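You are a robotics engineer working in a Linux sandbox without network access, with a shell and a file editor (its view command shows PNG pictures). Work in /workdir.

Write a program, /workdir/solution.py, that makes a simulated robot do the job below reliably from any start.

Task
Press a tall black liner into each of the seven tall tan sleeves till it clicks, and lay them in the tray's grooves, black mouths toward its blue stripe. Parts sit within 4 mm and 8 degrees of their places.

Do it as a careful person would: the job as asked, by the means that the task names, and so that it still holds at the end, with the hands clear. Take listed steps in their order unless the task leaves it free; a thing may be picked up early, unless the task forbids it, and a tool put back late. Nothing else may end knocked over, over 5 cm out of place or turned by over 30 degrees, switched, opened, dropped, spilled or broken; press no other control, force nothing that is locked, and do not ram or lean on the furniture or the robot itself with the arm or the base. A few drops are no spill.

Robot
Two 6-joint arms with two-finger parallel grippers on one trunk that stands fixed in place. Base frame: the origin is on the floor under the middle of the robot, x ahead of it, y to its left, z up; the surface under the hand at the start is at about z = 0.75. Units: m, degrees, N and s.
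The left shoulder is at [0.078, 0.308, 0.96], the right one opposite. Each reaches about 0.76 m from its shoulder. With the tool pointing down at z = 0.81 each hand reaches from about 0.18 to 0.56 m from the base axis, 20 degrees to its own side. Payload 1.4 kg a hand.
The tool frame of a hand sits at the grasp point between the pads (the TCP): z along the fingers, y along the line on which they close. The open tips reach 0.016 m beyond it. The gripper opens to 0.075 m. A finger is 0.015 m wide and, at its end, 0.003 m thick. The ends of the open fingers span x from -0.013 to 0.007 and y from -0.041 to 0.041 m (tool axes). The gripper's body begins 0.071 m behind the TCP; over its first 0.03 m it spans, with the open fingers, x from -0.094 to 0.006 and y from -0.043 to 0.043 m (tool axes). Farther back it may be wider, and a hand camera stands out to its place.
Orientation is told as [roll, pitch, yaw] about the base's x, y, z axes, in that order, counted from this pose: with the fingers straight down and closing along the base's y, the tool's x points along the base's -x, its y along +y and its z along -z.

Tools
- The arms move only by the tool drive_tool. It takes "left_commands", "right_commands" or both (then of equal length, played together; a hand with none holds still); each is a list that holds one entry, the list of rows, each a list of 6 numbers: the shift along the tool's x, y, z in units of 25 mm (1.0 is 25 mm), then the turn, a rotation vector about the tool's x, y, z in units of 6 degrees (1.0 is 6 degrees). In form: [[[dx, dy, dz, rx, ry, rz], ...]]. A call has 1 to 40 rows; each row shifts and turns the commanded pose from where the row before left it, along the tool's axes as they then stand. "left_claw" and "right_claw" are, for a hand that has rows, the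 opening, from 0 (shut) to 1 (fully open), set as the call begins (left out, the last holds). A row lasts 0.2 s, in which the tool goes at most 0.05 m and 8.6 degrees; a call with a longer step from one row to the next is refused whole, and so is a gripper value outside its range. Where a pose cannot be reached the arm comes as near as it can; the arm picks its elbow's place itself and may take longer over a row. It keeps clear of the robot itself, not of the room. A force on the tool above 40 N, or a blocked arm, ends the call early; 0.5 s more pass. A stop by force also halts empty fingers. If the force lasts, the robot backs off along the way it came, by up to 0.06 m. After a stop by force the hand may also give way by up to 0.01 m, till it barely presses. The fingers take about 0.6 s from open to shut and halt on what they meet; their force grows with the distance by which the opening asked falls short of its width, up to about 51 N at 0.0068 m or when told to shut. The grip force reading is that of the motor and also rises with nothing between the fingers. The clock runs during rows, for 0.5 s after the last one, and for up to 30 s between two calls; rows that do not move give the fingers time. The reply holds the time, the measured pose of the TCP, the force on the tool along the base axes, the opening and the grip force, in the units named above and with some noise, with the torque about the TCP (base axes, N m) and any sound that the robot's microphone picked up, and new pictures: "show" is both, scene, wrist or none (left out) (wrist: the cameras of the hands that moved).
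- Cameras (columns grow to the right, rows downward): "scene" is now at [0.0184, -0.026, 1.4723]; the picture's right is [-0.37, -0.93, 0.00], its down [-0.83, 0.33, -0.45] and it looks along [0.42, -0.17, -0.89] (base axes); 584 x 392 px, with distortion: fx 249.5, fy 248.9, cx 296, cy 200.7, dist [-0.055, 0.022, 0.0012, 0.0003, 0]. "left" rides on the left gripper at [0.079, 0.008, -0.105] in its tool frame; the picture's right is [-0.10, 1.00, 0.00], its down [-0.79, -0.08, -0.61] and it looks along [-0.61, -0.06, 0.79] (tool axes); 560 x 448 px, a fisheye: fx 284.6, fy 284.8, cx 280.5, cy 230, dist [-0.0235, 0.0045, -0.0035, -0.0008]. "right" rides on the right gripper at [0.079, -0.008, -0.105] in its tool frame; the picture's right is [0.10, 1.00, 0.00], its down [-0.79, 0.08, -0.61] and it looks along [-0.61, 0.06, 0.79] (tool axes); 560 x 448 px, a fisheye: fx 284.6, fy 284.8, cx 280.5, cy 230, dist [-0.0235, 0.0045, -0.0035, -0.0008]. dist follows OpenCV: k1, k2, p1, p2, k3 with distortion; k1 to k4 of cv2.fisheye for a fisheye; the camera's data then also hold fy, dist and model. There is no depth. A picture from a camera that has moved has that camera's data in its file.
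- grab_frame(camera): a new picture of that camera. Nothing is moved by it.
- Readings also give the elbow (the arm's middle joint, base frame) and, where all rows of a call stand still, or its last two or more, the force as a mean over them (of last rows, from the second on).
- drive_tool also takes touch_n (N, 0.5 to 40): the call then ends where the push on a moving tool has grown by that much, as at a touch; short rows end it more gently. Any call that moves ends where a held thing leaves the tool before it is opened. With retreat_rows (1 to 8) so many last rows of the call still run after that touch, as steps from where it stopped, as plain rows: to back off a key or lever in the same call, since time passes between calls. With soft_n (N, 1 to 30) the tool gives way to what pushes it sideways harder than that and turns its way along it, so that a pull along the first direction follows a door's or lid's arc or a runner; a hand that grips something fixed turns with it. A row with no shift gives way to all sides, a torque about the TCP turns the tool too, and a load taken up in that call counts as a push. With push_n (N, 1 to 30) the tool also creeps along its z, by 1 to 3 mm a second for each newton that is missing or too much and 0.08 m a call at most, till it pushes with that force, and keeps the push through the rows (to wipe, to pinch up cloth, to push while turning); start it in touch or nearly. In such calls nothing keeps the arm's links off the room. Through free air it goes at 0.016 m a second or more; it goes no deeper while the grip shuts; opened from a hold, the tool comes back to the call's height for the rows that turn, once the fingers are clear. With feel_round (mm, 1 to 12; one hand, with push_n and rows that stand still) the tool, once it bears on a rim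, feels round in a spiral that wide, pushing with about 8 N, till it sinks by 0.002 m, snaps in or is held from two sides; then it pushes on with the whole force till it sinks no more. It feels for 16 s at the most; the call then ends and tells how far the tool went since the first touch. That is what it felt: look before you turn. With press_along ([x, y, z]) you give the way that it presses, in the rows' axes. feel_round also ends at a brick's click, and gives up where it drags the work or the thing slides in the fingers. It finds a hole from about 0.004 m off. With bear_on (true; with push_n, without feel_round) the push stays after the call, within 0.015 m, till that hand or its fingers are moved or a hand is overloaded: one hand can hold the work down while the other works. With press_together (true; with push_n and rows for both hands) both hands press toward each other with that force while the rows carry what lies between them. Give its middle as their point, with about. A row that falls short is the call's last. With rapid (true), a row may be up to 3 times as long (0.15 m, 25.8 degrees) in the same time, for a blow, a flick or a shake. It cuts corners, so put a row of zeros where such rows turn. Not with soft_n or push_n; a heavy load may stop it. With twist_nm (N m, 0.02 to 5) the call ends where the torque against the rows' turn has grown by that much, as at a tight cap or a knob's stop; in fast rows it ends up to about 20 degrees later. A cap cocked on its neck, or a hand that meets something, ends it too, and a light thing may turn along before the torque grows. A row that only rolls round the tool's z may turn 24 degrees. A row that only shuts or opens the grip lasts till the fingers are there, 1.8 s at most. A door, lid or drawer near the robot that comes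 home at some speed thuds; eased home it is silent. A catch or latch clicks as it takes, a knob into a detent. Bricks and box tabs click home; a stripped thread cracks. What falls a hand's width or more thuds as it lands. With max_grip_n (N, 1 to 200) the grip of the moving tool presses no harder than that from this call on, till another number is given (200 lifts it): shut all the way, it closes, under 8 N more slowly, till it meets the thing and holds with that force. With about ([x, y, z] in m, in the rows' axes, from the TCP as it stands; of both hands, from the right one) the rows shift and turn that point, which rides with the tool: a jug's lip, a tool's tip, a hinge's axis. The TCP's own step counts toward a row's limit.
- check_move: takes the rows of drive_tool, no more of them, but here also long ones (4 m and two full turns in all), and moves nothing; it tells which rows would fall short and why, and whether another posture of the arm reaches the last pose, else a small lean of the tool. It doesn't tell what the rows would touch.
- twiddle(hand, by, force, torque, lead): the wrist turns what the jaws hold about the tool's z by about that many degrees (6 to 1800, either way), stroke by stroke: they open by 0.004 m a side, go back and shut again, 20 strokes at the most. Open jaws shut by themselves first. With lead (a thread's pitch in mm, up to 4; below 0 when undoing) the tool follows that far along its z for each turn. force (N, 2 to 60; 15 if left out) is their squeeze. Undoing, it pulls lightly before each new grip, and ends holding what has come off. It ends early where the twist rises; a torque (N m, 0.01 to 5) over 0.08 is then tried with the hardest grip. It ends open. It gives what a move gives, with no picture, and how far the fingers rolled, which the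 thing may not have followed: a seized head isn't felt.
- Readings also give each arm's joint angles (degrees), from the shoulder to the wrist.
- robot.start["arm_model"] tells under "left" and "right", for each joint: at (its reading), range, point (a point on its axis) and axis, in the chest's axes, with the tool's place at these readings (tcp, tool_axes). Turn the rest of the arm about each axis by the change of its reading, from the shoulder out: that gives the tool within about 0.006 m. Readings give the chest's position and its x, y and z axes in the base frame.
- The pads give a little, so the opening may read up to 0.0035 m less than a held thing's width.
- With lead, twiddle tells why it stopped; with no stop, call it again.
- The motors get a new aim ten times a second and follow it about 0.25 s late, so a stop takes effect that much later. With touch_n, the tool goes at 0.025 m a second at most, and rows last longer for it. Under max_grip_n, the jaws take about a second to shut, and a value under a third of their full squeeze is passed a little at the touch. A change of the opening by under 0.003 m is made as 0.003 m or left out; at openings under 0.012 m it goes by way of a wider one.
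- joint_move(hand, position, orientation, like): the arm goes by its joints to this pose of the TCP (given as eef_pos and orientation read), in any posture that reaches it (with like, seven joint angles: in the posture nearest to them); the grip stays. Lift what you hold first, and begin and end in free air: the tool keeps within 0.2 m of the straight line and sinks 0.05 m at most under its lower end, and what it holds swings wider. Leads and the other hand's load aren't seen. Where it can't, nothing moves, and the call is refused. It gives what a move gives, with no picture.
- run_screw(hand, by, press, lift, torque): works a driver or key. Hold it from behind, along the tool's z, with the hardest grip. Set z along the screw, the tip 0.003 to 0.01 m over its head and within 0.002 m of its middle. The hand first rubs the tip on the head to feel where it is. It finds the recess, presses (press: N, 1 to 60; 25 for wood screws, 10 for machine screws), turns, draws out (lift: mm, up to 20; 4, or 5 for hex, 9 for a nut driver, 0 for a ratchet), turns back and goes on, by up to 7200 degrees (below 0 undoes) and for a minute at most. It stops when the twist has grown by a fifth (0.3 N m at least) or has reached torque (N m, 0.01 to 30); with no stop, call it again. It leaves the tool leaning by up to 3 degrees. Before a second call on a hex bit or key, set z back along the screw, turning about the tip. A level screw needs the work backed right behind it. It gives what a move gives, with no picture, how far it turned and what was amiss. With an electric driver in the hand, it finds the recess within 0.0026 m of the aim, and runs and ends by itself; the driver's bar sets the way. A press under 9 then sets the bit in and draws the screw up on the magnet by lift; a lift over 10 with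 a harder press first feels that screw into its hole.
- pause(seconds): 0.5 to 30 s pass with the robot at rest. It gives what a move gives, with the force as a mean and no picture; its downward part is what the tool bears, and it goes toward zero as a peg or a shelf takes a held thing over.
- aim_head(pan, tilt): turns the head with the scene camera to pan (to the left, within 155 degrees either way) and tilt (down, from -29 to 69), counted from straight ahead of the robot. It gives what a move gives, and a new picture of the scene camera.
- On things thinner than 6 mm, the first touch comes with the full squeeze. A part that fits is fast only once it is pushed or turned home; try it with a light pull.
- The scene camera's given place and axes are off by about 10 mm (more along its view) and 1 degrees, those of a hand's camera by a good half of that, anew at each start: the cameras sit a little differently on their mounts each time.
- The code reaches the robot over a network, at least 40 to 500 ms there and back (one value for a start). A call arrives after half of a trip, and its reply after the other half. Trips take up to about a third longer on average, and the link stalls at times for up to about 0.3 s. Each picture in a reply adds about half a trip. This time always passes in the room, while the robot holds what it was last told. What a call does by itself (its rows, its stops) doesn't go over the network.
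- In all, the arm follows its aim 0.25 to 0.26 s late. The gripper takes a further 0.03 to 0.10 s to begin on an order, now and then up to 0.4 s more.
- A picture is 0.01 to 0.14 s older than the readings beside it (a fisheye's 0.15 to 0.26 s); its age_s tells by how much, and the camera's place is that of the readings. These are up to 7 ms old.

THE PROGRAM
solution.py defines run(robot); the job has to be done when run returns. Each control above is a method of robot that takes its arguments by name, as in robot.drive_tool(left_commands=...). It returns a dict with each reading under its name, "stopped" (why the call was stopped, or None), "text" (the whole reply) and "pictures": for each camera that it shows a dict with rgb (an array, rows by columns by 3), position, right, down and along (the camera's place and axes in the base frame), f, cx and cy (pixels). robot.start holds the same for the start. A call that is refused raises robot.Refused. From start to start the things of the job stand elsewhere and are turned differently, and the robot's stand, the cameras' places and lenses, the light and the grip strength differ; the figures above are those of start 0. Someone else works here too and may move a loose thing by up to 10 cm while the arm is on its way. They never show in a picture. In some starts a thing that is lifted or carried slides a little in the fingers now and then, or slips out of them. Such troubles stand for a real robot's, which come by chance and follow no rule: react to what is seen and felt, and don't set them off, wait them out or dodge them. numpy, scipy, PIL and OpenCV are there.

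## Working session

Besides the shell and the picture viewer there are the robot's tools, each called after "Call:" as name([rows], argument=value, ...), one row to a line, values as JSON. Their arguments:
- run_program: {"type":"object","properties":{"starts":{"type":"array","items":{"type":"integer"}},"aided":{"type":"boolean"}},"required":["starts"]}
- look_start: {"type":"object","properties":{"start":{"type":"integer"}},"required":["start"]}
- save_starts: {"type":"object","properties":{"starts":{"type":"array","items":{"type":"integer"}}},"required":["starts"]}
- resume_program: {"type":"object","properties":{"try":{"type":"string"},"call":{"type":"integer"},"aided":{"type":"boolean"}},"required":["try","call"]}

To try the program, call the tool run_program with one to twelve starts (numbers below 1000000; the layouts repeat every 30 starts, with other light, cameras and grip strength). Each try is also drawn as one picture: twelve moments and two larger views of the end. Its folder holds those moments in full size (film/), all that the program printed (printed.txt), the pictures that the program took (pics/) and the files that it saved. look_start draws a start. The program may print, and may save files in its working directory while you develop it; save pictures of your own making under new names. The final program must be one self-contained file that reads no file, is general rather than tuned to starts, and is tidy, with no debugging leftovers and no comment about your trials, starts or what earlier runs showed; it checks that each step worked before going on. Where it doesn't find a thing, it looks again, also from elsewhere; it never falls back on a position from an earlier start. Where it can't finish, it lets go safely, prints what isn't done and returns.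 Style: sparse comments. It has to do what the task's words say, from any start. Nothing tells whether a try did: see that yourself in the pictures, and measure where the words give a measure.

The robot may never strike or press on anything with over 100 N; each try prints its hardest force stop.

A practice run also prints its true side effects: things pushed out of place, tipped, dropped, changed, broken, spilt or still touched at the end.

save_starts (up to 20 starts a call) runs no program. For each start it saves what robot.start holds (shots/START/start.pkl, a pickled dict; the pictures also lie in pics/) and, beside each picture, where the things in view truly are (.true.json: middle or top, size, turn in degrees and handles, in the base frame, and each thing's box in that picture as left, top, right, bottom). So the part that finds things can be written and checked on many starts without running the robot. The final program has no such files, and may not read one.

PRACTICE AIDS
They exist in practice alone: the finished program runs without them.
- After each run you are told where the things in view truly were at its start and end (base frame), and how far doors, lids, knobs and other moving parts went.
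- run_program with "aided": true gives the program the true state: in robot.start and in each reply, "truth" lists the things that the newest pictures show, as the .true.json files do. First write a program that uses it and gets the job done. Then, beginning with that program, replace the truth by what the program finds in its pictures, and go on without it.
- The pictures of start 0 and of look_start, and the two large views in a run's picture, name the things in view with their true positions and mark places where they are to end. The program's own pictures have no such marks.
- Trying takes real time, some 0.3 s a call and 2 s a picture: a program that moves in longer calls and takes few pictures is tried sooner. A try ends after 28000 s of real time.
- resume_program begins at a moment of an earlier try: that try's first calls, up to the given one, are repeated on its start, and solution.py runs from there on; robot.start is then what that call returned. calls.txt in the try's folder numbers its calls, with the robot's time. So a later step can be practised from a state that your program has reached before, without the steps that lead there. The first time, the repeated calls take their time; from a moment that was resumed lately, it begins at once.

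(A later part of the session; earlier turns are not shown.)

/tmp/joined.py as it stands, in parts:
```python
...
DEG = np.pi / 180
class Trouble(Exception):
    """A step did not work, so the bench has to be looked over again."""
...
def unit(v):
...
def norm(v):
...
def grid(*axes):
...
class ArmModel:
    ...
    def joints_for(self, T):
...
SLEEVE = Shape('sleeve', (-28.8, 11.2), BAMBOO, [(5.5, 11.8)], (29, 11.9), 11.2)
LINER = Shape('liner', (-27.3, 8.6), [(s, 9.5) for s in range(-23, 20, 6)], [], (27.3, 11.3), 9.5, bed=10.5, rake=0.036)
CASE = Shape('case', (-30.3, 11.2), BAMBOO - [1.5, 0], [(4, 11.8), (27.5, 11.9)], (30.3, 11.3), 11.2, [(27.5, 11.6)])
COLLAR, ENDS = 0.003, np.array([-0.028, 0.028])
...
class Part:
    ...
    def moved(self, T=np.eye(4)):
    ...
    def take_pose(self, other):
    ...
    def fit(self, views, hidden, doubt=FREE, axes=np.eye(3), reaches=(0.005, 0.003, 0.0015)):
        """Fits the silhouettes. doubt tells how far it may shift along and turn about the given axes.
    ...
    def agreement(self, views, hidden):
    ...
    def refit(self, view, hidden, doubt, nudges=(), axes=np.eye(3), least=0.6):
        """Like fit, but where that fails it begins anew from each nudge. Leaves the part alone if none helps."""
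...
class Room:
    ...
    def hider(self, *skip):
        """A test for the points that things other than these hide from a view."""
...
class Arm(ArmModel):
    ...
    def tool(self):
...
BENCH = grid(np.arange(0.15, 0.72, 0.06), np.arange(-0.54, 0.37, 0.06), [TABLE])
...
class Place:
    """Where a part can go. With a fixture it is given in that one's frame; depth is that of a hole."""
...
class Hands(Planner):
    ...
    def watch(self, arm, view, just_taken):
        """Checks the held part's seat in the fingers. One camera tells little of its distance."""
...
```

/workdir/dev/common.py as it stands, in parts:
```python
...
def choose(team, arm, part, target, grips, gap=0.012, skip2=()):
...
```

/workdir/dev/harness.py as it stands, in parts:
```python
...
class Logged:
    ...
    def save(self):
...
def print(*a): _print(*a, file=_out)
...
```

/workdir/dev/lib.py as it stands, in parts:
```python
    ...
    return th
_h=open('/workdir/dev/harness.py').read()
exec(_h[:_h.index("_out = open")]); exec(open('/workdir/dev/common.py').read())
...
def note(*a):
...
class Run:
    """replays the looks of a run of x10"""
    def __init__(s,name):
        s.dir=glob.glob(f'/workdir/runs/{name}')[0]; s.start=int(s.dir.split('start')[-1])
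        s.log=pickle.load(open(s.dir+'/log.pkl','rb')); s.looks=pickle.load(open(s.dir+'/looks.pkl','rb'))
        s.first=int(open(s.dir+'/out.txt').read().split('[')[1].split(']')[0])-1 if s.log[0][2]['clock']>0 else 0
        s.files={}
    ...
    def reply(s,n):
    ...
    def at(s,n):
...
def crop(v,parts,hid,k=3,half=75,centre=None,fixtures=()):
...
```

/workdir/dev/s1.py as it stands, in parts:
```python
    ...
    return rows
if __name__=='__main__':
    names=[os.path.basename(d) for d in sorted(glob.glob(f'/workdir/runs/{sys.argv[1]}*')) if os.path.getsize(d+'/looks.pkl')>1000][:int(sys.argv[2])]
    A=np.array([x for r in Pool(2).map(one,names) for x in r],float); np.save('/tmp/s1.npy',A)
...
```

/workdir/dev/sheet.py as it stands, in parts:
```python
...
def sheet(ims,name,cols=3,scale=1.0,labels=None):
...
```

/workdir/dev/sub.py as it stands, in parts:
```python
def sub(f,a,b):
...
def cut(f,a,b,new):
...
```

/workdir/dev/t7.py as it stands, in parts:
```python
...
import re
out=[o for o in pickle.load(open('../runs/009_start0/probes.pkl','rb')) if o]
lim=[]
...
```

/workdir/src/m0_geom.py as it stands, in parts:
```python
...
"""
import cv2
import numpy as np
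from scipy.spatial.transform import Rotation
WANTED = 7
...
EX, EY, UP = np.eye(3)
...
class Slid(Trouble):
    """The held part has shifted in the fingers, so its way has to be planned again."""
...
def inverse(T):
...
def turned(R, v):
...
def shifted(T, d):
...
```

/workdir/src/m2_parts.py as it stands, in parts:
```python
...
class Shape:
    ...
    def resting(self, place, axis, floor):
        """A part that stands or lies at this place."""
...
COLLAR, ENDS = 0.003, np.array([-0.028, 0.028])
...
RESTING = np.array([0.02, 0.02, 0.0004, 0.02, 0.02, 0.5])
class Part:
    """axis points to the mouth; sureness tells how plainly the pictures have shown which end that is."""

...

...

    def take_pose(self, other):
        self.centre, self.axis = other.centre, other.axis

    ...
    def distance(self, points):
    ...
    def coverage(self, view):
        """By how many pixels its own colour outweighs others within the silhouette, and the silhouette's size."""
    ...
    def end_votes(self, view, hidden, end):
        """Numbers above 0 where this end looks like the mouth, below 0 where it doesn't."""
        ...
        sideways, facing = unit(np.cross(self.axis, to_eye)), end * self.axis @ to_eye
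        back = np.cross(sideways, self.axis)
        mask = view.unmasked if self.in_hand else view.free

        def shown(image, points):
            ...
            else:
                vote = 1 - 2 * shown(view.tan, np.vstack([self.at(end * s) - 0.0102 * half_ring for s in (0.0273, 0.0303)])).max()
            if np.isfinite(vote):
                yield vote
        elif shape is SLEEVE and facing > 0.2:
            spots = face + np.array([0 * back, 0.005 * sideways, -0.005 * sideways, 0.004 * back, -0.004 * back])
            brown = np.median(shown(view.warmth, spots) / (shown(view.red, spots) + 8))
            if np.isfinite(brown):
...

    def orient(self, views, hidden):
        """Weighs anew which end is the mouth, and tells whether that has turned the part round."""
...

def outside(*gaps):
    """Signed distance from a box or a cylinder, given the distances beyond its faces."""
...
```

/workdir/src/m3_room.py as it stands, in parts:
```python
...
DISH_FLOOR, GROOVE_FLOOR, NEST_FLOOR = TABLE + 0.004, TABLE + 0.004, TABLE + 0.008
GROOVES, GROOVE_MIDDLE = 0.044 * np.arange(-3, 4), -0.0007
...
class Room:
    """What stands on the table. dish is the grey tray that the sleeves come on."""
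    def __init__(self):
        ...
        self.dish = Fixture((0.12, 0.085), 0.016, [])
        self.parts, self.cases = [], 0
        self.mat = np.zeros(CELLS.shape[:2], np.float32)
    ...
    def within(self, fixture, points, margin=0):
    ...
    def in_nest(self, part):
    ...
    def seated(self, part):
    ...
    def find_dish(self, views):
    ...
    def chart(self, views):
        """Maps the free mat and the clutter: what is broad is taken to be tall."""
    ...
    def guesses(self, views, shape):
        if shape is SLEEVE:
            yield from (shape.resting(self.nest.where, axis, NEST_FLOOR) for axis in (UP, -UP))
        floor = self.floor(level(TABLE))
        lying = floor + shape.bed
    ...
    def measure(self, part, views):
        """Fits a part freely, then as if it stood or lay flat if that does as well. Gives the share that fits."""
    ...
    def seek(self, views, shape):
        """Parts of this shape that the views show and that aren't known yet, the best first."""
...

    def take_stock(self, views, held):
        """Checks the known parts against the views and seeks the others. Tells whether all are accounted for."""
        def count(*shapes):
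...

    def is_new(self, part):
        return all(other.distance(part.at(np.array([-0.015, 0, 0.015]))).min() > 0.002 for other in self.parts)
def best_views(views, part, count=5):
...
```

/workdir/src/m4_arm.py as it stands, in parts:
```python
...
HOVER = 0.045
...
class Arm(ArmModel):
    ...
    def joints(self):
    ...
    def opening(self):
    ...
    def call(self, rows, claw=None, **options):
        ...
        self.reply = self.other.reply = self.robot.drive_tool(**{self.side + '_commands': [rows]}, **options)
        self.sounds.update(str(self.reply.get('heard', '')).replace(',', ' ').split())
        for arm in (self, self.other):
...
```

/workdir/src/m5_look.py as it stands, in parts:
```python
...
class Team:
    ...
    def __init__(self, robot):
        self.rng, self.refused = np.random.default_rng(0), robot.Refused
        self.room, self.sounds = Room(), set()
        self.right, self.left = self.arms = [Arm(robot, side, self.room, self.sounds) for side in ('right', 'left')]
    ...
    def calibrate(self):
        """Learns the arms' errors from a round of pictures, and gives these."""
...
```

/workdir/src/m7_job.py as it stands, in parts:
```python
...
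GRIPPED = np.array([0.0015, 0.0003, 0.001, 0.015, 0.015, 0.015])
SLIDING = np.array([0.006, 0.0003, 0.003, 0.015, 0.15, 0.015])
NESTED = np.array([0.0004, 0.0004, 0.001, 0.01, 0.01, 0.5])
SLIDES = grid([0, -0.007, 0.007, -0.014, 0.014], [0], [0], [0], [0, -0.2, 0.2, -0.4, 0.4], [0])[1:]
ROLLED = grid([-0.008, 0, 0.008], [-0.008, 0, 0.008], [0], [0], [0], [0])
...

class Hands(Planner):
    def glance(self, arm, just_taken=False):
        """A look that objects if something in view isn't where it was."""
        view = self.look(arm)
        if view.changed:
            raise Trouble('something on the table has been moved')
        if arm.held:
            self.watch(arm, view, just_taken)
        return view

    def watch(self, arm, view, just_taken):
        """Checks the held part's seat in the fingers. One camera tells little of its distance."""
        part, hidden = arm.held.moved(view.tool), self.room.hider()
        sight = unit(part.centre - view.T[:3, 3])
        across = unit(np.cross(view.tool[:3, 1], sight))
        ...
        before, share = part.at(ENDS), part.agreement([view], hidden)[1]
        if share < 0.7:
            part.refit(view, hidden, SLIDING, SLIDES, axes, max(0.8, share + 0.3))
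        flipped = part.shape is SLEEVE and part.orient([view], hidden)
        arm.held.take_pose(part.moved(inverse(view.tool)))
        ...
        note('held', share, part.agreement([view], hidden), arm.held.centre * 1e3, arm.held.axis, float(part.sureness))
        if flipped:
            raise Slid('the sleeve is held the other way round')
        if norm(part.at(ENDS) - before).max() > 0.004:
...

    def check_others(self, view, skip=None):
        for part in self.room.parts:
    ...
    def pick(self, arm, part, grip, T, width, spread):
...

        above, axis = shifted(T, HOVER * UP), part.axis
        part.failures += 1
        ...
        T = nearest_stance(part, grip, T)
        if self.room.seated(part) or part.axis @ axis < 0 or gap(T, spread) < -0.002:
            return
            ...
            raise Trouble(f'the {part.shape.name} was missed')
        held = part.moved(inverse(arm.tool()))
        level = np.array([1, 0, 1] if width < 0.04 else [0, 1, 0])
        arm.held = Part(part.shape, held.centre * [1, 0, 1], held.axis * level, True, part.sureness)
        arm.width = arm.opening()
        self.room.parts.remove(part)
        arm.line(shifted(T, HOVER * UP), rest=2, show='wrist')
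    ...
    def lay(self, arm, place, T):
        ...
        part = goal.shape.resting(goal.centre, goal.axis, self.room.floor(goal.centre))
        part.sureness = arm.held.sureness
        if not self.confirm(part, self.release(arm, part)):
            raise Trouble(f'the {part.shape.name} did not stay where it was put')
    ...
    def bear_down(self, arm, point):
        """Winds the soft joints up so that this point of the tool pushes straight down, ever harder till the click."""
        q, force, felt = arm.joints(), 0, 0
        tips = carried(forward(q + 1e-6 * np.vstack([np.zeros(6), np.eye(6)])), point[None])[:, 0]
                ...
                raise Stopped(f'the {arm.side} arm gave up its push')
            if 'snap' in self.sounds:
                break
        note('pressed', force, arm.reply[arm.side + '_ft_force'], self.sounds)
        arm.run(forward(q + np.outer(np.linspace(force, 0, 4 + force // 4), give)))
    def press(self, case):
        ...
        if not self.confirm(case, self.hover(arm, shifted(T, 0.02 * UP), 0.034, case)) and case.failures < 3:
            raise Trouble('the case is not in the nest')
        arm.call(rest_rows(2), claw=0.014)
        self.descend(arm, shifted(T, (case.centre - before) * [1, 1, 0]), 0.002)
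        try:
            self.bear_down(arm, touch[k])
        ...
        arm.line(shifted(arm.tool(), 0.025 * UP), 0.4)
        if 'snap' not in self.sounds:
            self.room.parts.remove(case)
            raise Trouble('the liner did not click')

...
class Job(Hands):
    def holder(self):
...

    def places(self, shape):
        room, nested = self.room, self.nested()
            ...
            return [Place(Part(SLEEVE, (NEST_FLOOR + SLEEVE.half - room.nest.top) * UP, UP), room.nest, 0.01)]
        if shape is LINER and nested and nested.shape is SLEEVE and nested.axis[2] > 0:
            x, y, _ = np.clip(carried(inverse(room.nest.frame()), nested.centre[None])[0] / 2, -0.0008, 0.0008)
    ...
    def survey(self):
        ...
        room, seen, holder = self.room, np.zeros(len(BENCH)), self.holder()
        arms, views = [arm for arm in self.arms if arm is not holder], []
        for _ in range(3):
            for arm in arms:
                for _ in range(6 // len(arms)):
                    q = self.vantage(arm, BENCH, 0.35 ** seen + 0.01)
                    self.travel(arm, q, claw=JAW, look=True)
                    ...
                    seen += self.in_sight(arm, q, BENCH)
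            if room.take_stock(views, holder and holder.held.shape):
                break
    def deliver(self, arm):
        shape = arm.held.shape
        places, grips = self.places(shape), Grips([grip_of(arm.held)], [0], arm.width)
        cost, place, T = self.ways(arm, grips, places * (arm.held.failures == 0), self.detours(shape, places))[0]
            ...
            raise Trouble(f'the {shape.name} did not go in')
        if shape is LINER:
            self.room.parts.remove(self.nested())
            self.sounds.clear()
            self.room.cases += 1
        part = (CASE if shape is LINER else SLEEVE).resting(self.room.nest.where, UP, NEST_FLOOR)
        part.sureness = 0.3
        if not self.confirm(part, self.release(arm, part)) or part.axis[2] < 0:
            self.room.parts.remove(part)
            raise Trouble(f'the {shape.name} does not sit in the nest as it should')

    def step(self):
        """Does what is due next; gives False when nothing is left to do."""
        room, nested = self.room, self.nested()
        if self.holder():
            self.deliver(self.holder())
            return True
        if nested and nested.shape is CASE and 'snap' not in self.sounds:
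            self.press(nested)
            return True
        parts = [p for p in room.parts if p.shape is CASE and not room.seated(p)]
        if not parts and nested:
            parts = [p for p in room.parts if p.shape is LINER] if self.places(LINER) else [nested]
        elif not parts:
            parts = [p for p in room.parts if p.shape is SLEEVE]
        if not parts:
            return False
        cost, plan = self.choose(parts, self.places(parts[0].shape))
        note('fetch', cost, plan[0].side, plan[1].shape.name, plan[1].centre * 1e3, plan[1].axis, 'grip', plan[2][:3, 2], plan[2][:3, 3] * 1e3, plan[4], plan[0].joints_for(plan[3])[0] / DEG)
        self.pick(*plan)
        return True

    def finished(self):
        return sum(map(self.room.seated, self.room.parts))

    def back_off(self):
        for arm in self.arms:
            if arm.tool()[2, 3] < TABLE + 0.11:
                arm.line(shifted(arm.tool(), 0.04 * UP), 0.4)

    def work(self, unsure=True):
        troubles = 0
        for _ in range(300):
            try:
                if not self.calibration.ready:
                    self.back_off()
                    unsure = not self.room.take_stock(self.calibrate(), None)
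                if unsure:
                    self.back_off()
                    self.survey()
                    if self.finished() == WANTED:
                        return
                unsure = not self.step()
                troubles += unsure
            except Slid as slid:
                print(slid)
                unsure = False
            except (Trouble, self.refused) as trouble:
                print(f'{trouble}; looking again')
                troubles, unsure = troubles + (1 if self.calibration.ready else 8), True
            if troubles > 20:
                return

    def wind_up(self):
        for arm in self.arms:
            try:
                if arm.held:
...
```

```bash
cd /workdir/dev; cat > s2.py <<'E'
# repeatability of a loose fit of the held part within one carry
from lib import *
from multiprocessing import Pool
import os
def one(name):
    R=Run(name); rows=[]; ref=None
    for n in sorted(R.looks):
        side,d=R.looks[n]
        if not d['arms'][side=='left'][3]: ref=None; continue
        team,arm,v=R.at(n); hid=team.room.hider()
        if ref is None:
            try: team.watch(arm,v,True)
            except Slid: pass
        part=arm.held.moved(v.tool); s0=part.agreement([v],hid)
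        sight=unit(part.centre-v.T[:3,3]); across=unit(np.cross(v.tool[:3,1],sight)); axes=np.stack([across,np.cross(sight,across),sight],1)
        p=part.moved(); s1=p.fit([v],hid,np.array([.006,.0003,.01,.015,.15,.015]),axes,(.004,.0025,.0012,.0012))
        x=np.r_[(p.centre-part.centre)@axes*1e3,np.cross(part.axis,p.axis)@axes[:,1]/DEG]
        if ref is None: ref=x
        else: rows.append([[SLEEVE,LINER,CASE].index(part.shape),abs(part.axis@sight),s0[1],s1[1],*x,*(x-ref),int(name[9:]),n])
    return rows
if __name__=='__main__':
    names=[os.path.basename(d) for d in sorted(glob.glob(f'/workdir/runs/{sys.argv[1]}*')) if os.path.getsize(d+'/looks.pkl')>1000][:int(sys.argv[2])]
    A=np.array([x for r in Pool(2).map(one,names) for x in r],float); np.save('/tmp/s2.npy',A)
    for s in range(3):
        for lo,hi in((0,.7),(.7,.9),(.9,1)):
            a=A[(A[:,0]==s)&(A[:,1]>lo)&(A[:,1]<=hi)]
            if len(a): print('slc'[s],lo,len(a),'share',np.percentile(a[:,2],[1,5,25]),'depth',np.percentile(a[:,6],[2,10,50,90,98]),'ddepth',np.percentile(a[:,10],[2,10,50,90,98]),'dacross',np.percentile(a[:,8],[2,98]),'dturn',np.percentile(a[:,11],[2,98]))
E
time OMP_NUM_THREADS=1 python s2.py 030 12; grep -c "slid in" ../runs/02[67]*/out.txt ../runs/030*/out.txt | tr '\n' ' ' | sed 's/..\/runs\///g;s/\/out.txt//g'
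```

```text
s 0 14 share [0.75 0.75 0.9 ] depth [-1.42 -1.26 -0.68 -0.03  0.63] ddepth [-1.57 -1.08 -0.42 -0.24  0.25] dacross [-0.39  0.59] dturn [-3.93  2.01]
s 0.9 168 share [0.65 0.88 1.  ] depth [-2.29 -1.42  0.02  2.22  2.78] ddepth [-1.79 -0.86  0.2   2.42  3.44] dacross [-0.67  1.  ] dturn [-1.24  1.93]
l 0 63 share [0.83 0.87 1.  ] depth [-0.6  -0.46 -0.01  1.59  4.24] ddepth [-0.68 -0.35  0.03  2.35  3.64] dacross [-0.3   0.25] dturn [-2.64  1.24]
l 0.7 27 share [0.79 0.8  0.93] depth [-2.45 -2.05 -0.95  0.82  1.71] ddepth [-3.04 -1.14 -0.37  0.39  1.73] dacross [-0.37  0.23] dturn [-1.18  2.  ]
l 0.9 184 share [0.57 0.6  0.8 ] depth [-6.61 -2.52 -0.07  1.83  2.82] ddepth [-3.1  -2.04 -0.42  1.22  2.13] dacross [-0.17  1.61] dturn [-1.12  4.13]
c 0 236 share [0.7  0.75 0.92] depth [-4.92 -1.34 -0.17  0.64  1.29] ddepth [-4.72 -1.85 -0.39  0.48  0.82] dacross [-0.22  0.41] dturn [-4.43  5.1 ]
c 0.7 2 share [0.95 0.95 0.95] depth [0.39 0.42 0.6  0.79 0.82] ddepth [0.17 0.2  0.38 0.56 0.6 ] dacross [0.04 0.07] dturn [-0.36 -0.15]
c 0.9 64 share [0.73 0.79 0.93] depth [-2.15 -1.28 -0.16  1.5   2.05] ddepth [-3.69 -2.53  0.12  1.87  2.5 ] dacross [-1.51  0.55] dturn [-2.63  0.81]
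026_start0:5 026_start1:2 026_start2:9 026_start3:2 026_start4:3 026_start5:8 026_start7:0 026_start8:4 027_start10:1 027_start11:0 027_start12:0 027_start13:1 027_start14:1 027_start15:2 027_start16:0 027_start17:1 027_start18:0 027_start6:0 027_start7:0 027_start9:0 030_start1009:1 030_start1010:0 030_start1011:1 030_start1012:0 030_start1013:0 030_start1014:0 030_start1015:2 030_start1016:0 030_start1017:1 030_start1018:0 030_start1019:1 030_start1020:1 
real	0m48.704s
user	1m27.907s
sys	0m0.728s
```

```bash
cd /workdir; cp -r src src_v2; cd dev; cat sub.py; cat > _e.py <<'E'
from sub import *
f='m7_job.py'
sub(f,"""SLIDING = np.array([0.006, 0.0003, 0.003, 0.015, 0.15, 0.015])""","""SLIDING = np.array([0.006, 0.0003, 0.01, 0.015, 0.15, 0.015])""")
sub(f,"""SLIDES = grid([0, -0.007, 0.007, -0.014, 0.014], [0], [0], [0], [0, -0.2, 0.2, -0.4, 0.4], [0])[1:]""",
"""SLIDES = sorted(grid(0.007 * np.arange(-2, 3), [0], [-0.009, 0, 0.009], [0], 0.2 * np.arange(-2, 3), [0]),
                key=lambda x: norm(x / SLIDING))[1:]""")
sub(f,"""        if share < 0.7:
            part.refit(view, hidden, SLIDING, SLIDES, axes, max(0.8, share + 0.3))
""","""        trial = part.moved()
        if share < 0.7:
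            lost = not part.refit(view, hidden, SLIDING, SLIDES, axes, max(0.8, share + 0.3)) and share < 0.35
        elif trial.refit(view, hidden, SLIDING, (), axes, share - 0.01) and norm(trial.at(ENDS) - before).max() > 0.0045:
            part.take_pose(trial)
""")
sub(f,"""        if flipped:
            raise Slid""","""        if share < 0.35 and lost:
            raise Trouble('lost')
        if flipped:
            raise Slid""")
E
python _e.py; time OMP_NUM_THREADS=1 python s1.py 030 12
```

```text
def sub(f,a,b):
    f='/workdir/src/'+f if '/' not in f else f
    s=open(f).read(); assert s.count(a)==1,(f,a,s.count(a)); open(f,'w').write(s.replace(a,b))
def cut(f,a,b,new):
    f='/workdir/src/'+f if '/' not in f else f
    s=open(f).read(); i=s.index(a); j=s.index(b,i) if b else len(s); open(f,'w').write(s[:i]+new+s[j:])
none s 92 before 0.0 after [0.   0.   0.   1.34] slid 0.05 gaveup 0.01 bad unflagged 0.02 share [0.18 0.9  1.  ] share of bad [0.18 0.84]
none l 139 before 0.0 after [0.   0.   0.   5.27] slid 0.03 gaveup 0.00 bad unflagged 0.03 share [0.58 0.78 0.83] share of bad [0.93 1.  ]
none c 151 before 0.0 after [0. 0. 0. 0.] slid 0.01 gaveup 0.00 bad unflagged 0.01 share [0.73 0.83 0.95] share of bad [0.79 0.83]
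axial s 92 before 5.6 after [1.67 3.62 4.69 7.23] slid 0.66 gaveup 0.01 bad unflagged 0.17 share [0.49 0.79 1.  ] share of bad [1. 1.]
axial l 133 before 6.4 after [ 2.32  5.15 10.86 13.05] slid 0.73 gaveup 0.12 bad unflagged 0.26 share [0.1  0.31 0.88] share of bad [0.92 1.  ]
axial c 151 before 6.4 after [0.8  1.42 2.15 4.72] slid 0.78 gaveup 0.01 bad unflagged 0.02 share [0.46 0.87 0.96] share of bad [0.83 0.83]
turn s 92 before 9.6 after [ 2.99  7.77 11.54 17.85] slid 0.80 gaveup 0.01 bad unflagged 0.39 share [0.21 0.9  1.  ] share of bad [1. 1.]
turn l 133 before 8.200000000000001 after [ 3.91  6.98 11.07 12.99] slid 0.92 gaveup 0.05 bad unflagged 0.44 share [0.07 0.86 0.92] share of bad [0.93 1.  ]
turn c 151 before 7.9 after [ 1.54  3.59  8.9  13.84] slid 0.86 gaveup 0.03 bad unflagged 0.19 share [0.27 0.87 0.96] share of bad [0.9 1. ]
down s 92 before 5.8999999999999995 after [2.74 4.06 4.6  7.39] slid 0.73 gaveup 0.01 bad unflagged 0.26 share [0.49 0.88 1.  ] share of bad [1. 1.]
down l 133 before 6.2 after [ 2.72  5.31  9.   11.2 ] slid 0.77 gaveup 0.03 bad unflagged 0.35 share [0.28 0.83 0.88] share of bad [0.92 1.  ]
down c 151 before 6.5 after [ 0.98  2.32  5.42 11.07] slid 0.82 gaveup 0.02 bad unflagged 0.16 share [0.38 0.83 0.96] share of bad [0.83 1.  ]
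real	1m13.240s
user	2m8.307s
sys	0m0.381s
```

```bash
cd /workdir/dev; cat > s3.py <<'E'
# natural looks that watch flags now (whole carries replayed), with crops
from lib import *
from multiprocessing import Pool
import os
def one(name):
    R=Run(name); rows=[]; held=None; count=0
    for n in sorted(R.looks):
        side,d=R.looks[n]
        if not d['arms'][side=='left'][3]: held=None; continue
        team,arm,v=R.at(n); hid=team.room.hider(); first=held is None; count+=1
        if held: arm.held=held
        h0=arm.held.moved(); s0=h0.moved(v.tool).agreement([v],hid)[1]
        try: team.watch(arm,v,first)
        except Trouble as e:
            p0,p1=h0.moved(v.tool),arm.held.moved(v.tool); sight=unit(p0.centre-v.T[:3,3])
            rows.append((f'{name[9:]}:{n} {h0.shape.name[0]} {first:d} {s0:.2f}>{p1.agreement([v],hid)[1]:.2f} d{(p1.centre-p0.centre)@sight*1e3:.1f} e{norm(p1.at(ENDS)-p0.at(ENDS)).max()*1e3:.1f} a{np.degrees(np.arccos(p0.axis@p1.axis)):.0f}',
                         np.hstack([crop(v,[p],hid,2,55,p0.centre) for p in (p0,p1)])))
        held=arm.held
    return rows,count
if __name__=='__main__':
    names=[os.path.basename(d) for d in sorted(glob.glob(f'/workdir/runs/{sys.argv[1]}*')) if os.path.getsize(d+'/looks.pkl')>1000][:int(sys.argv[2])]
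    res=Pool(2).map(one,names); A=[x for r,_ in res for x in r]; print(len(A),sum(c for _,c in res))
    print('; '.join(a[0] for a in A))
    A=A[::max(1,len(A)//18)][:18]
    if A: sheet([a[1] for a in A],'a',3,1,[a[0] for a in A])
E
time OMP_NUM_THREADS=1 python s3.py 030 12
```

```text
35 1134
1009:573 s 0 0.67>1.00 d-0.9 e7.4 a8; 1010:482 c 0 0.79>0.83 d-2.9 e4.8 a4; 1011:50 l 1 0.50>0.83 d1.7 e5.0 a7; 1011:89 l 0 0.58>0.92 d9.0 e9.8 a1; 1011:567 l 0 0.60>0.93 d-8.6 e9.1 a3; 1012:386 c 0 0.73>0.83 d-3.5 e5.7 a5; 1013:76 c 1 0.29>0.29 d0.0 e0.0 a0; 1013:377 c 0 0.75>0.75 d-5.1 e7.6 a5; 1014:142 l 1 0.21>0.21 d0.0 e0.0 a0; 1014:143 l 0 0.50>0.93 d11.2 e12.5 a7; 1014:566 c 1 0.67>1.00 d3.7 e14.2 a13; 1014:695 c 0 0.77>0.79 d-5.5 e7.3 a4; 1015:216 l 0 0.88>1.00 d-4.8 e5.0 a1; 1015:304 l 0 0.67>1.00 d5.5 e6.1 a2; 1015:346 c 1 0.46>1.00 d1.2 e10.5 a11; 1015:589 c 0 0.75>0.83 d-3.8 e6.3 a5; 1015:694 c 1 0.00>1.00 d1.1 e12.6 a11; 1016:189 c 0 0.74>0.74 d-4.5 e6.8 a5; 1016:395 c 0 0.71>0.78 d-4.9 e7.3 a5; 1017:305 c 1 0.17>0.88 d4.8 e9.4 a9; 1018:289 l 0 1.00>1.00 d-4.3 e4.7 a2; 1018:465 l 1 0.17>1.00 d-4.4 e5.6 a2; 1019:170 c 1 0.33>1.00 d1.1 e8.3 a7; 1019:209 c 0 0.75>0.79 d-3.6 e6.0 a5; 1019:452 l 1 0.47>0.86 d-1.1 e21.1 a30; 1019:453 l 0 0.50>0.86 d-2.1 e20.5 a30; 1019:536 s 1 0.36>0.55 d0.1 e56.3 a180; 1019:579 s 1 1.00>0.93 d0.1 e56.1 a180; 1019:595 s 1 0.56>0.50 d-0.2 e56.0 a179; 1019:597 s 0 0.08>0.85 d-5.0 e5.2 a2; 1019:615 s 1 0.06>0.06 d-0.0 e0.0 a0; 1019:616 s 0 0.12>0.12 d-0.0 e0.0 a0; 1019:761 s 1 0.53>0.50 d0.0 e56.2 a180; 1020:283 s 1 0.17>1.00 d-0.3 e8.5 a8; 1020:709 c 0 0.75>0.79 d-3.0 e4.6 a3
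real	1m2.240s
user	1m47.698s
sys	0m1.342s
```

View /workdir/view/a.png

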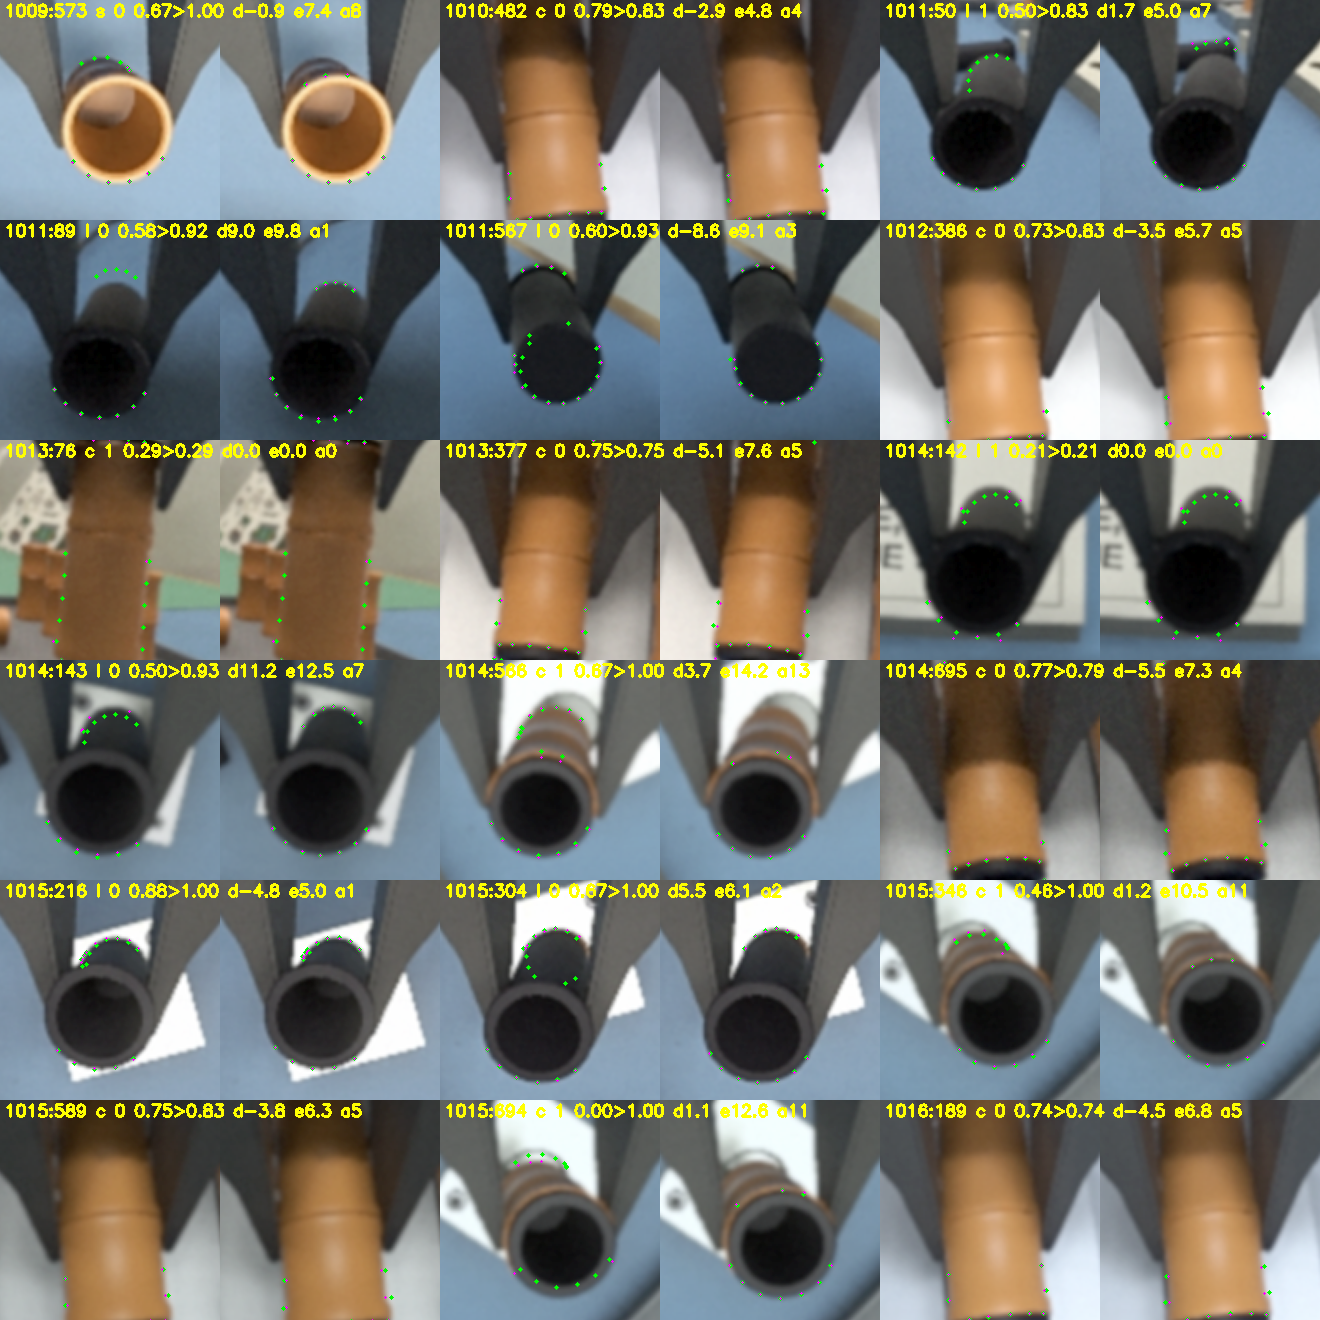

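```bash
cd /workdir; cp src_v2/m7_job.py src/; cd dev; cat > _e.py <<'E'
from sub import *
f='m2_parts.py'
cut(f,'    """axis points to the mouth;','    def take_pose','''    """axis points to the mouth, and sureness tells how plainly the pictures have shown which end that is."""

    def __init__(self, shape, centre, axis, in_hand=False):
        self.shape, self.centre, self.axis, self.in_hand = shape, np.array(centre, float), unit(axis), in_hand
        self.sureness, self.pressed, self.failures = 0, False, 0

    def moved(self, T=np.eye(4)):
        part = copy(self)
        part.centre, part.axis = turned(T, self.centre) + T[:3, 3], turned(T, self.axis)
        return part

''')
sub(f,'''            if np.isfinite(vote):
                yield vote
''','''            if vote > 0 or vote < 0 and facing > 0 and norm(view.T[:3, 3] - face) < 0.28:
                yield vote
''')
cut(f,'    def orient(self','def outside','''    def identify(self, views, hidden):
        """Weighs anew whether a tan part has a liner's collar and which end is the mouth. Tells of any change."""
        shape = self.shape
        if shape is not LINER:
            middle = self.at(-COLLAR / 2 * (shape is CASE))
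            cases = [Part(CASE, middle + end * COLLAR / 2 * self.axis, end * self.axis, self.in_hand) for end in (-1, 1)]
            collars = [np.mean([vote for view in views for vote in case.end_votes(view, hidden, 1)] or [0]) for case in cases]
            if shape is SLEEVE and max(collars) > 0.5:
                self.take_pose(cases[np.argmax(collars)])
                self.shape, self.sureness = CASE, 0
            elif shape is CASE and collars[0] < 0.5 and collars[1] < -0.5:
                self.shape, self.centre, self.sureness = SLEEVE, middle, 0
        votes = [end * vote for view in views for end in (-1, 1) for vote in self.end_votes(view, hidden, end)]
        sureness = self.sureness + np.sum(votes) / (len(votes) + 0.5)
        self.axis, self.sureness = -self.axis if sureness < 0 else self.axis, abs(sureness)
        return sureness < 0 or self.shape is not shape


''')
sub('m0_geom.py','import cv2\n','from copy import copy\n\nimport cv2\n')
f='m3_room.py'
sub(f,"self.parts, self.cases = [], 0","self.parts = []")
sub(f,'''        if shape is SLEEVE:
            yield from (shape.resting(self.nest.where, axis, NEST_FLOOR) for axis in (UP, -UP))
''','')
cut(f,'    def take_stock','    def is_new','''    def seek_in_nest(self, views):
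        """Takes what fills the space above the nest's hole for the part that it is most like."""
        for shape, axis in ((CASE, UP), (SLEEVE, -UP)):
            part = shape.resting(self.nest.where, axis, NEST_FLOOR)
            chosen = best_views(views, part)
            if chosen and self.is_new(part):
                covered, size = np.sum([part.coverage(view) for view in chosen], 0)
                if covered > 0.4 * size:
                    part.identify(chosen, self.hider())
                    self.parts.append(part)

    def take_stock(self, views, held):
        """Checks the known parts against the views and seeks the others. Tells whether all are accounted for."""
        def lacking(shape):
            kinds = LINER if shape is LINER else SLEEVE, CASE
            return sum(part.shape in kinds for part in self.parts + held) < WANTED

        self.find_dish(views)
        for part in list(self.parts):
            chosen = best_views(views, part)
            if chosen and part.agreement(chosen, self.hider(part))[0] > 0.5:
                if self.measure(part, chosen) < 0.65 or part.identify(chosen, self.hider(part)) and self.measure(part, chosen) < 0.65:
                    self.parts.remove(part)
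        for shape in filter(lacking, (SLEEVE, LINER, CASE)):
            for part, chosen in self.seek(views, shape):
                part.identify(chosen, self.hider())
                if lacking(shape) and self.measure(part, chosen) > 0.7:
                    self.parts.append(part)
        self.seek_in_nest(views)
        self.chart(views)
        return not lacking(SLEEVE) and not lacking(LINER)

''')
f='m4_arm.py'
sub(f,"self.sounds.update(str(","self.sounds.extend(str(")
sub('m5_look.py',"self.room, self.sounds = Room(), set()","self.room, self.sounds = Room(), []")
f='m7_job.py'
cut(f,"        flipped = part.shape is SLEEVE and part.orient","    def check_others",'''        changed = part.shape is not LINER and part.identify([view], hidden)
        arm.held = part.moved(inverse(view.tool))
        note('held', share, part.agreement([view], hidden), arm.held.centre * 1e3, arm.held.axis, float(part.sureness))
        if changed:
            raise Slid(f'the {part.shape.name} in the hand is not as it seemed')
        if norm(part.at(ENDS) - before).max() > 0.004 or share < 0.35 and not part.failures and self.troubles < 6:
            arm.held.failures += self.troubles < 6
            raise Slid(f'the {part.shape.name} slid in the fingers')

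    def confirm(self, part, view):
        """Measures a part that rests where it is taken to be, and weighs anew what it is."""
        hidden = self.room.hider(part)
        before = part.centre
        if self.room.in_nest(part):
            covered, size = part.coverage(view)
            found = part.refit(view, hidden, NESTED, least=0.45) or covered > 0.6 * size
        else:
            found = part.refit(view, hidden, RESTING, ROLLED)
        if not found:
            note('not confirmed', part.agreement([view], hidden), part.coverage(view))
            return False
        old = part.sureness
        flipped = part.identify([view], hidden)
        note('confirmed', part.shape.name, part.agreement([view], hidden), (part.centre - before) * 1e3, float(old), float(part.sureness), 'FLIPPED' * int(flipped))
        return True

''')
sub(f,"above, axis = shifted(T, HOVER * UP), part.axis","above, shape, axis = shifted(T, HOVER * UP), part.shape, part.axis")
sub(f,"if self.room.seated(part) or part.axis @ axis < 0 or gap(T, spread) < -0.002:","if self.done(part) or part.shape is not shape or part.axis @ axis < 0 or gap(T, spread) < -0.002:")
sub(f,'''        held = part.moved(inverse(arm.tool()))
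        level = np.array([1, 0, 1] if width < 0.04 else [0, 1, 0])
        arm.held = Part(part.shape, held.centre * [1, 0, 1], held.axis * level, True, part.sureness)
        arm.width = arm.opening()
''','''        arm.held, arm.width = part.moved(inverse(arm.tool())), arm.opening()
        arm.held.centre[1], arm.held.axis = 0, unit(arm.held.axis * ([1, 0, 1] if width < 0.04 else [0, 1, 0]))
        arm.held.in_hand, arm.held.failures = True, 0
''')
sub(f,"part.sureness = arm.held.sureness\n        if not self.confirm","part.sureness, part.pressed = arm.held.sureness, arm.held.pressed\n        if not self.confirm")
sub(f,"q, force, felt = arm.joints(), 0, 0","q, force, felt, clicks = arm.joints(), 0, 0, self.sounds.count('snap')")
sub(f,"if 'snap' in self.sounds:\n                break","if self.sounds.count('snap') > clicks:\n                break")
sub(f,"arm.reply[arm.side + '_ft_force'], self.sounds)","arm.reply[arm.side + '_ft_force'], 'snap' * (self.sounds.count('snap') - clicks))")
sub(f,'''            raise Trouble('the case is not in the nest')
''','''            raise Trouble('the case is not in the nest')
        if case.shape is not CASE:
            return
''')
sub(f,'''        if 'snap' not in self.sounds:
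            self.room.parts.remove(case)
''','''        case.pressed = self.spare_clicks() > 0
        if not case.pressed:
''')
sub(f,'''class Hands(Planner):
''','''class Hands(Planner):
    troubles = 0

    def loads(self):
        return [arm.held for arm in self.arms if arm.held]

    def spare_clicks(self):
        """How many clicks have been heard beyond the cases that are known to be pressed."""
        return self.sounds.count('snap') - sum(part.shape is CASE and part.pressed for part in self.room.parts + self.loads())

    def done(self, part):
        return part.pressed and self.room.seated(part)

''')
cut(f,"    def places(self, shape):","        if shape is LINER and nested",'''    def places(self, part):
        room, nested, shape = self.room, self.nested(), part.shape
        if shape is CASE and part.pressed:
            height = GROOVE_FLOOR + CASE.bed + 0.004 - room.tray.top
            places = [Place(Part(CASE, [x, GROOVE_MIDDLE, height], -EY), room.tray) for x in GROOVES]
            return [p for p in places if all(other.distance(p.part().at(np.linspace(-0.02, 0.02, 5))).min() > 0.013
                                             for other in room.parts if other is not part)]
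        if shape is not LINER and not nested:
            return [Place(Part(shape, (NEST_FLOOR + shape.half - room.nest.top) * UP, UP), room.nest, 0.01)]
''')
sub(f,"if room.take_stock(views, holder and holder.held.shape):","if room.take_stock(views, self.loads()):")
sub(f,"self.room.take_stock(self.calibrate(), None)","self.room.take_stock(self.calibrate(), [])")
sub(f,"places, grips = self.places(shape), Grips","places, grips = self.places(arm.held), Grips")
cut(f,"        if shape is LINER:\n            self.room.parts.remove(self.nested())","    def back_off",'''        if shape is LINER:
            self.room.parts.remove(self.nested())
        part = (SLEEVE if shape is SLEEVE else CASE).resting(self.room.nest.where, UP, NEST_FLOOR)
        part.sureness = 0.3
        if not self.confirm(part, self.release(arm, part)) or shape is LINER and part.shape is SLEEVE:
            raise Trouble(f'the {shape.name} does not sit in the nest as it should')

    def due(self):
        """The parts of which one is to be fetched next. What lies about on the nest or the tray goes first."""
        room, nested = self.room, self.nested()
        loose = [part for part in room.parts if not self.done(part)]
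        for part in loose:
            if part is not nested and (room.within(room.nest, part.centre) or room.within(room.tray, part.centre)):
                return [part]
        for part in loose:
            if part.shape is CASE and (part.pressed or not nested):
                return [part]
        if nested and (nested.shape is CASE or nested.axis[2] < 0):
            return [nested]
        return [part for part in loose if part.shape is (LINER if nested else SLEEVE)]

    def step(self):
        """Does what is due next; gives False when nothing is left to do."""
        nested = self.nested()
        self.allot_clicks()
        if self.holder():
            self.deliver(self.holder())
        elif nested and nested.shape is CASE and nested.axis[2] > 0 and not nested.pressed:
            self.press(nested)
        elif self.due():
            parts = self.due()
            cost, plan = self.choose(parts, self.places(parts[0]))
            note('fetch', cost, plan[0].side, plan[1].shape.name, plan[1].centre * 1e3, plan[1].axis, 'grip', plan[2][:3, 2], plan[2][:3, 3] * 1e3, plan[4], plan[0].joints_for(plan[3])[0] / DEG)
            self.pick(*plan)
        else:
            return False
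        return True

    def allot_clicks(self):
        """Cases that were lost from sight and found again count as pressed, as far as clicks have been heard."""
        for part in sorted(self.room.parts, key=self.room.seated, reverse=True) + self.loads():
            if part.shape is CASE and not self.room.in_nest(part) and self.spare_clicks() > 0:
                part.pressed = True

    def finished(self):
        self.allot_clicks()
        return sum(map(self.done, self.room.parts))

''')
cut(f,"    def work(self","    def wind_up",'''    def work(self, unsure=True):
        """Goes on until all is done, or until too many steps or troubles have brought no further case into the tray."""
        most, steps = 0, 0
        while self.troubles < 16 and steps < 80:
            steps += 1
            try:
                if not self.calibration.ready:
                    self.back_off()
                    unsure = not self.room.take_stock(self.calibrate(), [])
                if unsure:
                    self.back_off()
                    self.survey()
                    if self.finished() == WANTED:
                        return
                unsure = not self.step()
                self.troubles += 3 * unsure
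                if self.finished() > most:
                    most, steps, self.troubles = self.finished(), 0, 0
            except Slid as slid:
                print(slid)
                self.troubles, unsure = self.troubles + 0.5, False
            except (Trouble, self.refused) as trouble:
                print(f'{trouble}; looking again')
                self.troubles, unsure = self.troubles + (1 if self.calibration.ready else 4), True

''')
E
python _e.py; grep -n "copy\|cases\|sounds" harness.py common.py lib.py x1[02].py | cut -c1-170
```

```text
harness.py:4:import pickle, time, traceback, os, copy
harness.py:37:                rng=team.rng.bit_generator.state, more=([(a.width, a.lag) for a in team.arms], room.cases, set(team.sounds)))
harness.py:52:        room.cases = d['more'][1]; team.sounds.update(d['more'][2])
common.py:46:    img = cv2.copyMakeBorder(img, *[half * k] * 4, 0)[v:v + 2 * half * k, u:u + 2 * half * k]
lib.py:35:                    p['rgb']=cv2.imread(f[:-4]+'png')[...,::-1].copy()
lib.py:98:        r=dict(s.log[n-s.first][2]); r['pictures']={c:dict(p,rgb=cv2.imread(s.files[c,tuple(np.round(p['position'],5)),round(p.get('age_s',0),3)])[...,::-1].cop
lib.py:104:        restore(team,dict(copy.deepcopy(s.looks[n][1]),mat=st['mat'],clutter=st['clutter']) if n in s.looks else st)
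lib.py:124:    return cv2.copyMakeBorder(img,*[half*k]*4,0)[w:w+2*half*k,u:u+2*half*k][::-1,::-1]
x10.py:19:        d = copy.deepcopy(dict(dump(team), mat=None, clutter=None))
x10.py:26:        print('surveyed', team.room.cases, [(p.shape.name[0], *np.round(p.centre[:2] * 1e3).astype(int).tolist()) for p in team.room.parts])
x12.py:19:        d = copy.deepcopy(dict(dump(team), mat=None, clutter=None))
x12.py:26:        print('surveyed', team.room.cases, [(p.shape.name[0], *np.round(p.centre[:2] * 1e3).astype(int).tolist()) for p in team.room.parts])
```

```bash
cd /workdir/dev; cat > _e.py <<'E'
from sub import *
sub('m0_geom.py','from copy import copy\n','import copy\n')
f='m2_parts.py'
sub(f,'part = copy(self)','part = copy.copy(self)')
sub(f,'''        back = np.cross(sideways, self.axis)
''','''        back = np.cross(sideways, self.axis)
        spots = face + np.array([0 * back, 0.005 * sideways, -0.005 * sideways, 0.004 * back, -0.004 * back])
''')
sub(f,'''            spots = face + np.array([0 * back, 0.005 * sideways, -0.005 * sideways, 0.004 * back, -0.004 * back])
            brown''','''            brown''')
sub(f,'''                vote = 1 - 2 * shown(view.tan, np.vstack([self.at(end * s) - 0.0102 * half_ring for s in (0.0273, 0.0303)])).max()
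''','''                rim = np.vstack([self.at(end * s) - 0.0102 * half_ring for s in (0.0273, 0.0303)])
                vote = np.minimum(1 - 2 * shown(view.tan, rim).max(), 4 * shown(view.black, spots).mean() - 1)
''')
f='m7_job.py'
sub(f,'''        arms, views = [arm for arm in self.arms if arm is not holder], []
''','''        arms, views = [arm for arm in self.arms if arm is not holder], []
        interest = 1 + 12 * (norm(BENCH[:, :2] - room.nest.where[:2]) < 0.045)
''')
sub(f,"0.35 ** seen + 0.01)","interest * 0.35 ** seen + 0.01)")
h='/workdir/dev/harness.py'
sub(h,"room.cases, set(team.sounds)))","team.troubles, list(team.sounds)))")
sub(h,"room.cases = d['more'][1]; team.sounds.update(d['more'][2])","team.sounds.extend(d['more'][2])")
for x in ('x10','x12'): sub(f'/workdir/dev/{x}.py',"team.room.cases,","team.sounds.count('snap'),")
E
python _e.py; cat > k6.py <<'E'
# how often identify changes a part whose kind is known, and how often it mends a wrong kind
from lib import *
from multiprocessing import Pool
import os
def one(name):
    R=Run(name); rows=[]; ims=[]
    for n,(side,d) in sorted(R.looks.items()):
        team,arm,v=R.at(n); room=team.room
        for part in room.parts+([arm.held.moved(v.tool)] if arm.held else []):
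            hid=room.hider(part); far=norm(v.T[:3,3]-part.centre)
            if part.shape is LINER or far>.45 or part.agreement([v],hid)[0]<.3: continue
            p=part.moved()
            if not p.in_hand and not p.refit(v,hid,RESTING,least=.7): continue
            q=p.moved(); q.identify([v],hid); wrong=q.shape is not p.shape; flip=q.axis@p.axis<0
            r=p.moved(); r.shape=SLEEVE if p.shape is CASE else CASE; r.centre=p.at(.0015*(1 if p.shape is SLEEVE else -1)); r.sureness=1; r.identify([v],hid)
            rows.append([p.shape is CASE,p.in_hand,far,wrong,flip,r.shape is p.shape])
            if wrong or flip: ims.append((f'{name[9:]}:{n} {p.shape.name[0]}>{q.shape.name[0]} {far:.2f}',crop(v,[p],hid,2,55)))
    return rows,ims
if __name__=='__main__':
    names=[os.path.basename(d) for d in sorted(glob.glob(f'/workdir/runs/{sys.argv[1]}*')) if os.path.getsize(d+'/looks.pkl')>1000][:int(sys.argv[2])]
    res=Pool(2).map(one,names); A=np.array([x for r,_ in res for x in r],float); I=[x for _,i in res for x in i]
    for c in (0,1):
        for h in (0,1):
            for lo,hi in((0,.2),(.2,.3),(.3,.45)):
                a=A[(A[:,0]==c)&(A[:,1]==h)&(A[:,2]>lo)&(A[:,2]<=hi)]
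                if len(a): print(('sleeve','case')[c],('rests','held')[h],lo,len(a),'wrong',a[:,3].sum(),'flips',a[:,4].sum(),'mends %.2f'%a[:,5].mean())
    I=I[::max(1,len(I)//24)][:24]
    if I: sheet([a[1] for a in I],'a',6,1,[a[0] for a in I])
E
time OMP_NUM_THREADS=1 python k6.py 030 12
```

```text
sleeve rests 0 299 wrong 1.0 flips 8.0 mends 0.83
sleeve rests 0.2 1422 wrong 4.0 flips 62.0 mends 0.59
sleeve rests 0.3 1298 wrong 7.0 flips 23.0 mends 0.01
sleeve held 0 273 wrong 2.0 flips 12.0 mends 0.04
case rests 0 706 wrong 0.0 flips 0.0 mends 0.83
case rests 0.2 1458 wrong 0.0 flips 0.0 mends 0.39
case rests 0.3 1757 wrong 0.0 flips 0.0 mends 0.17
case held 0 453 wrong 5.0 flips 0.0 mends 0.76
real	2m47.012s
user	4m33.413s
sys	0m2.808s
```

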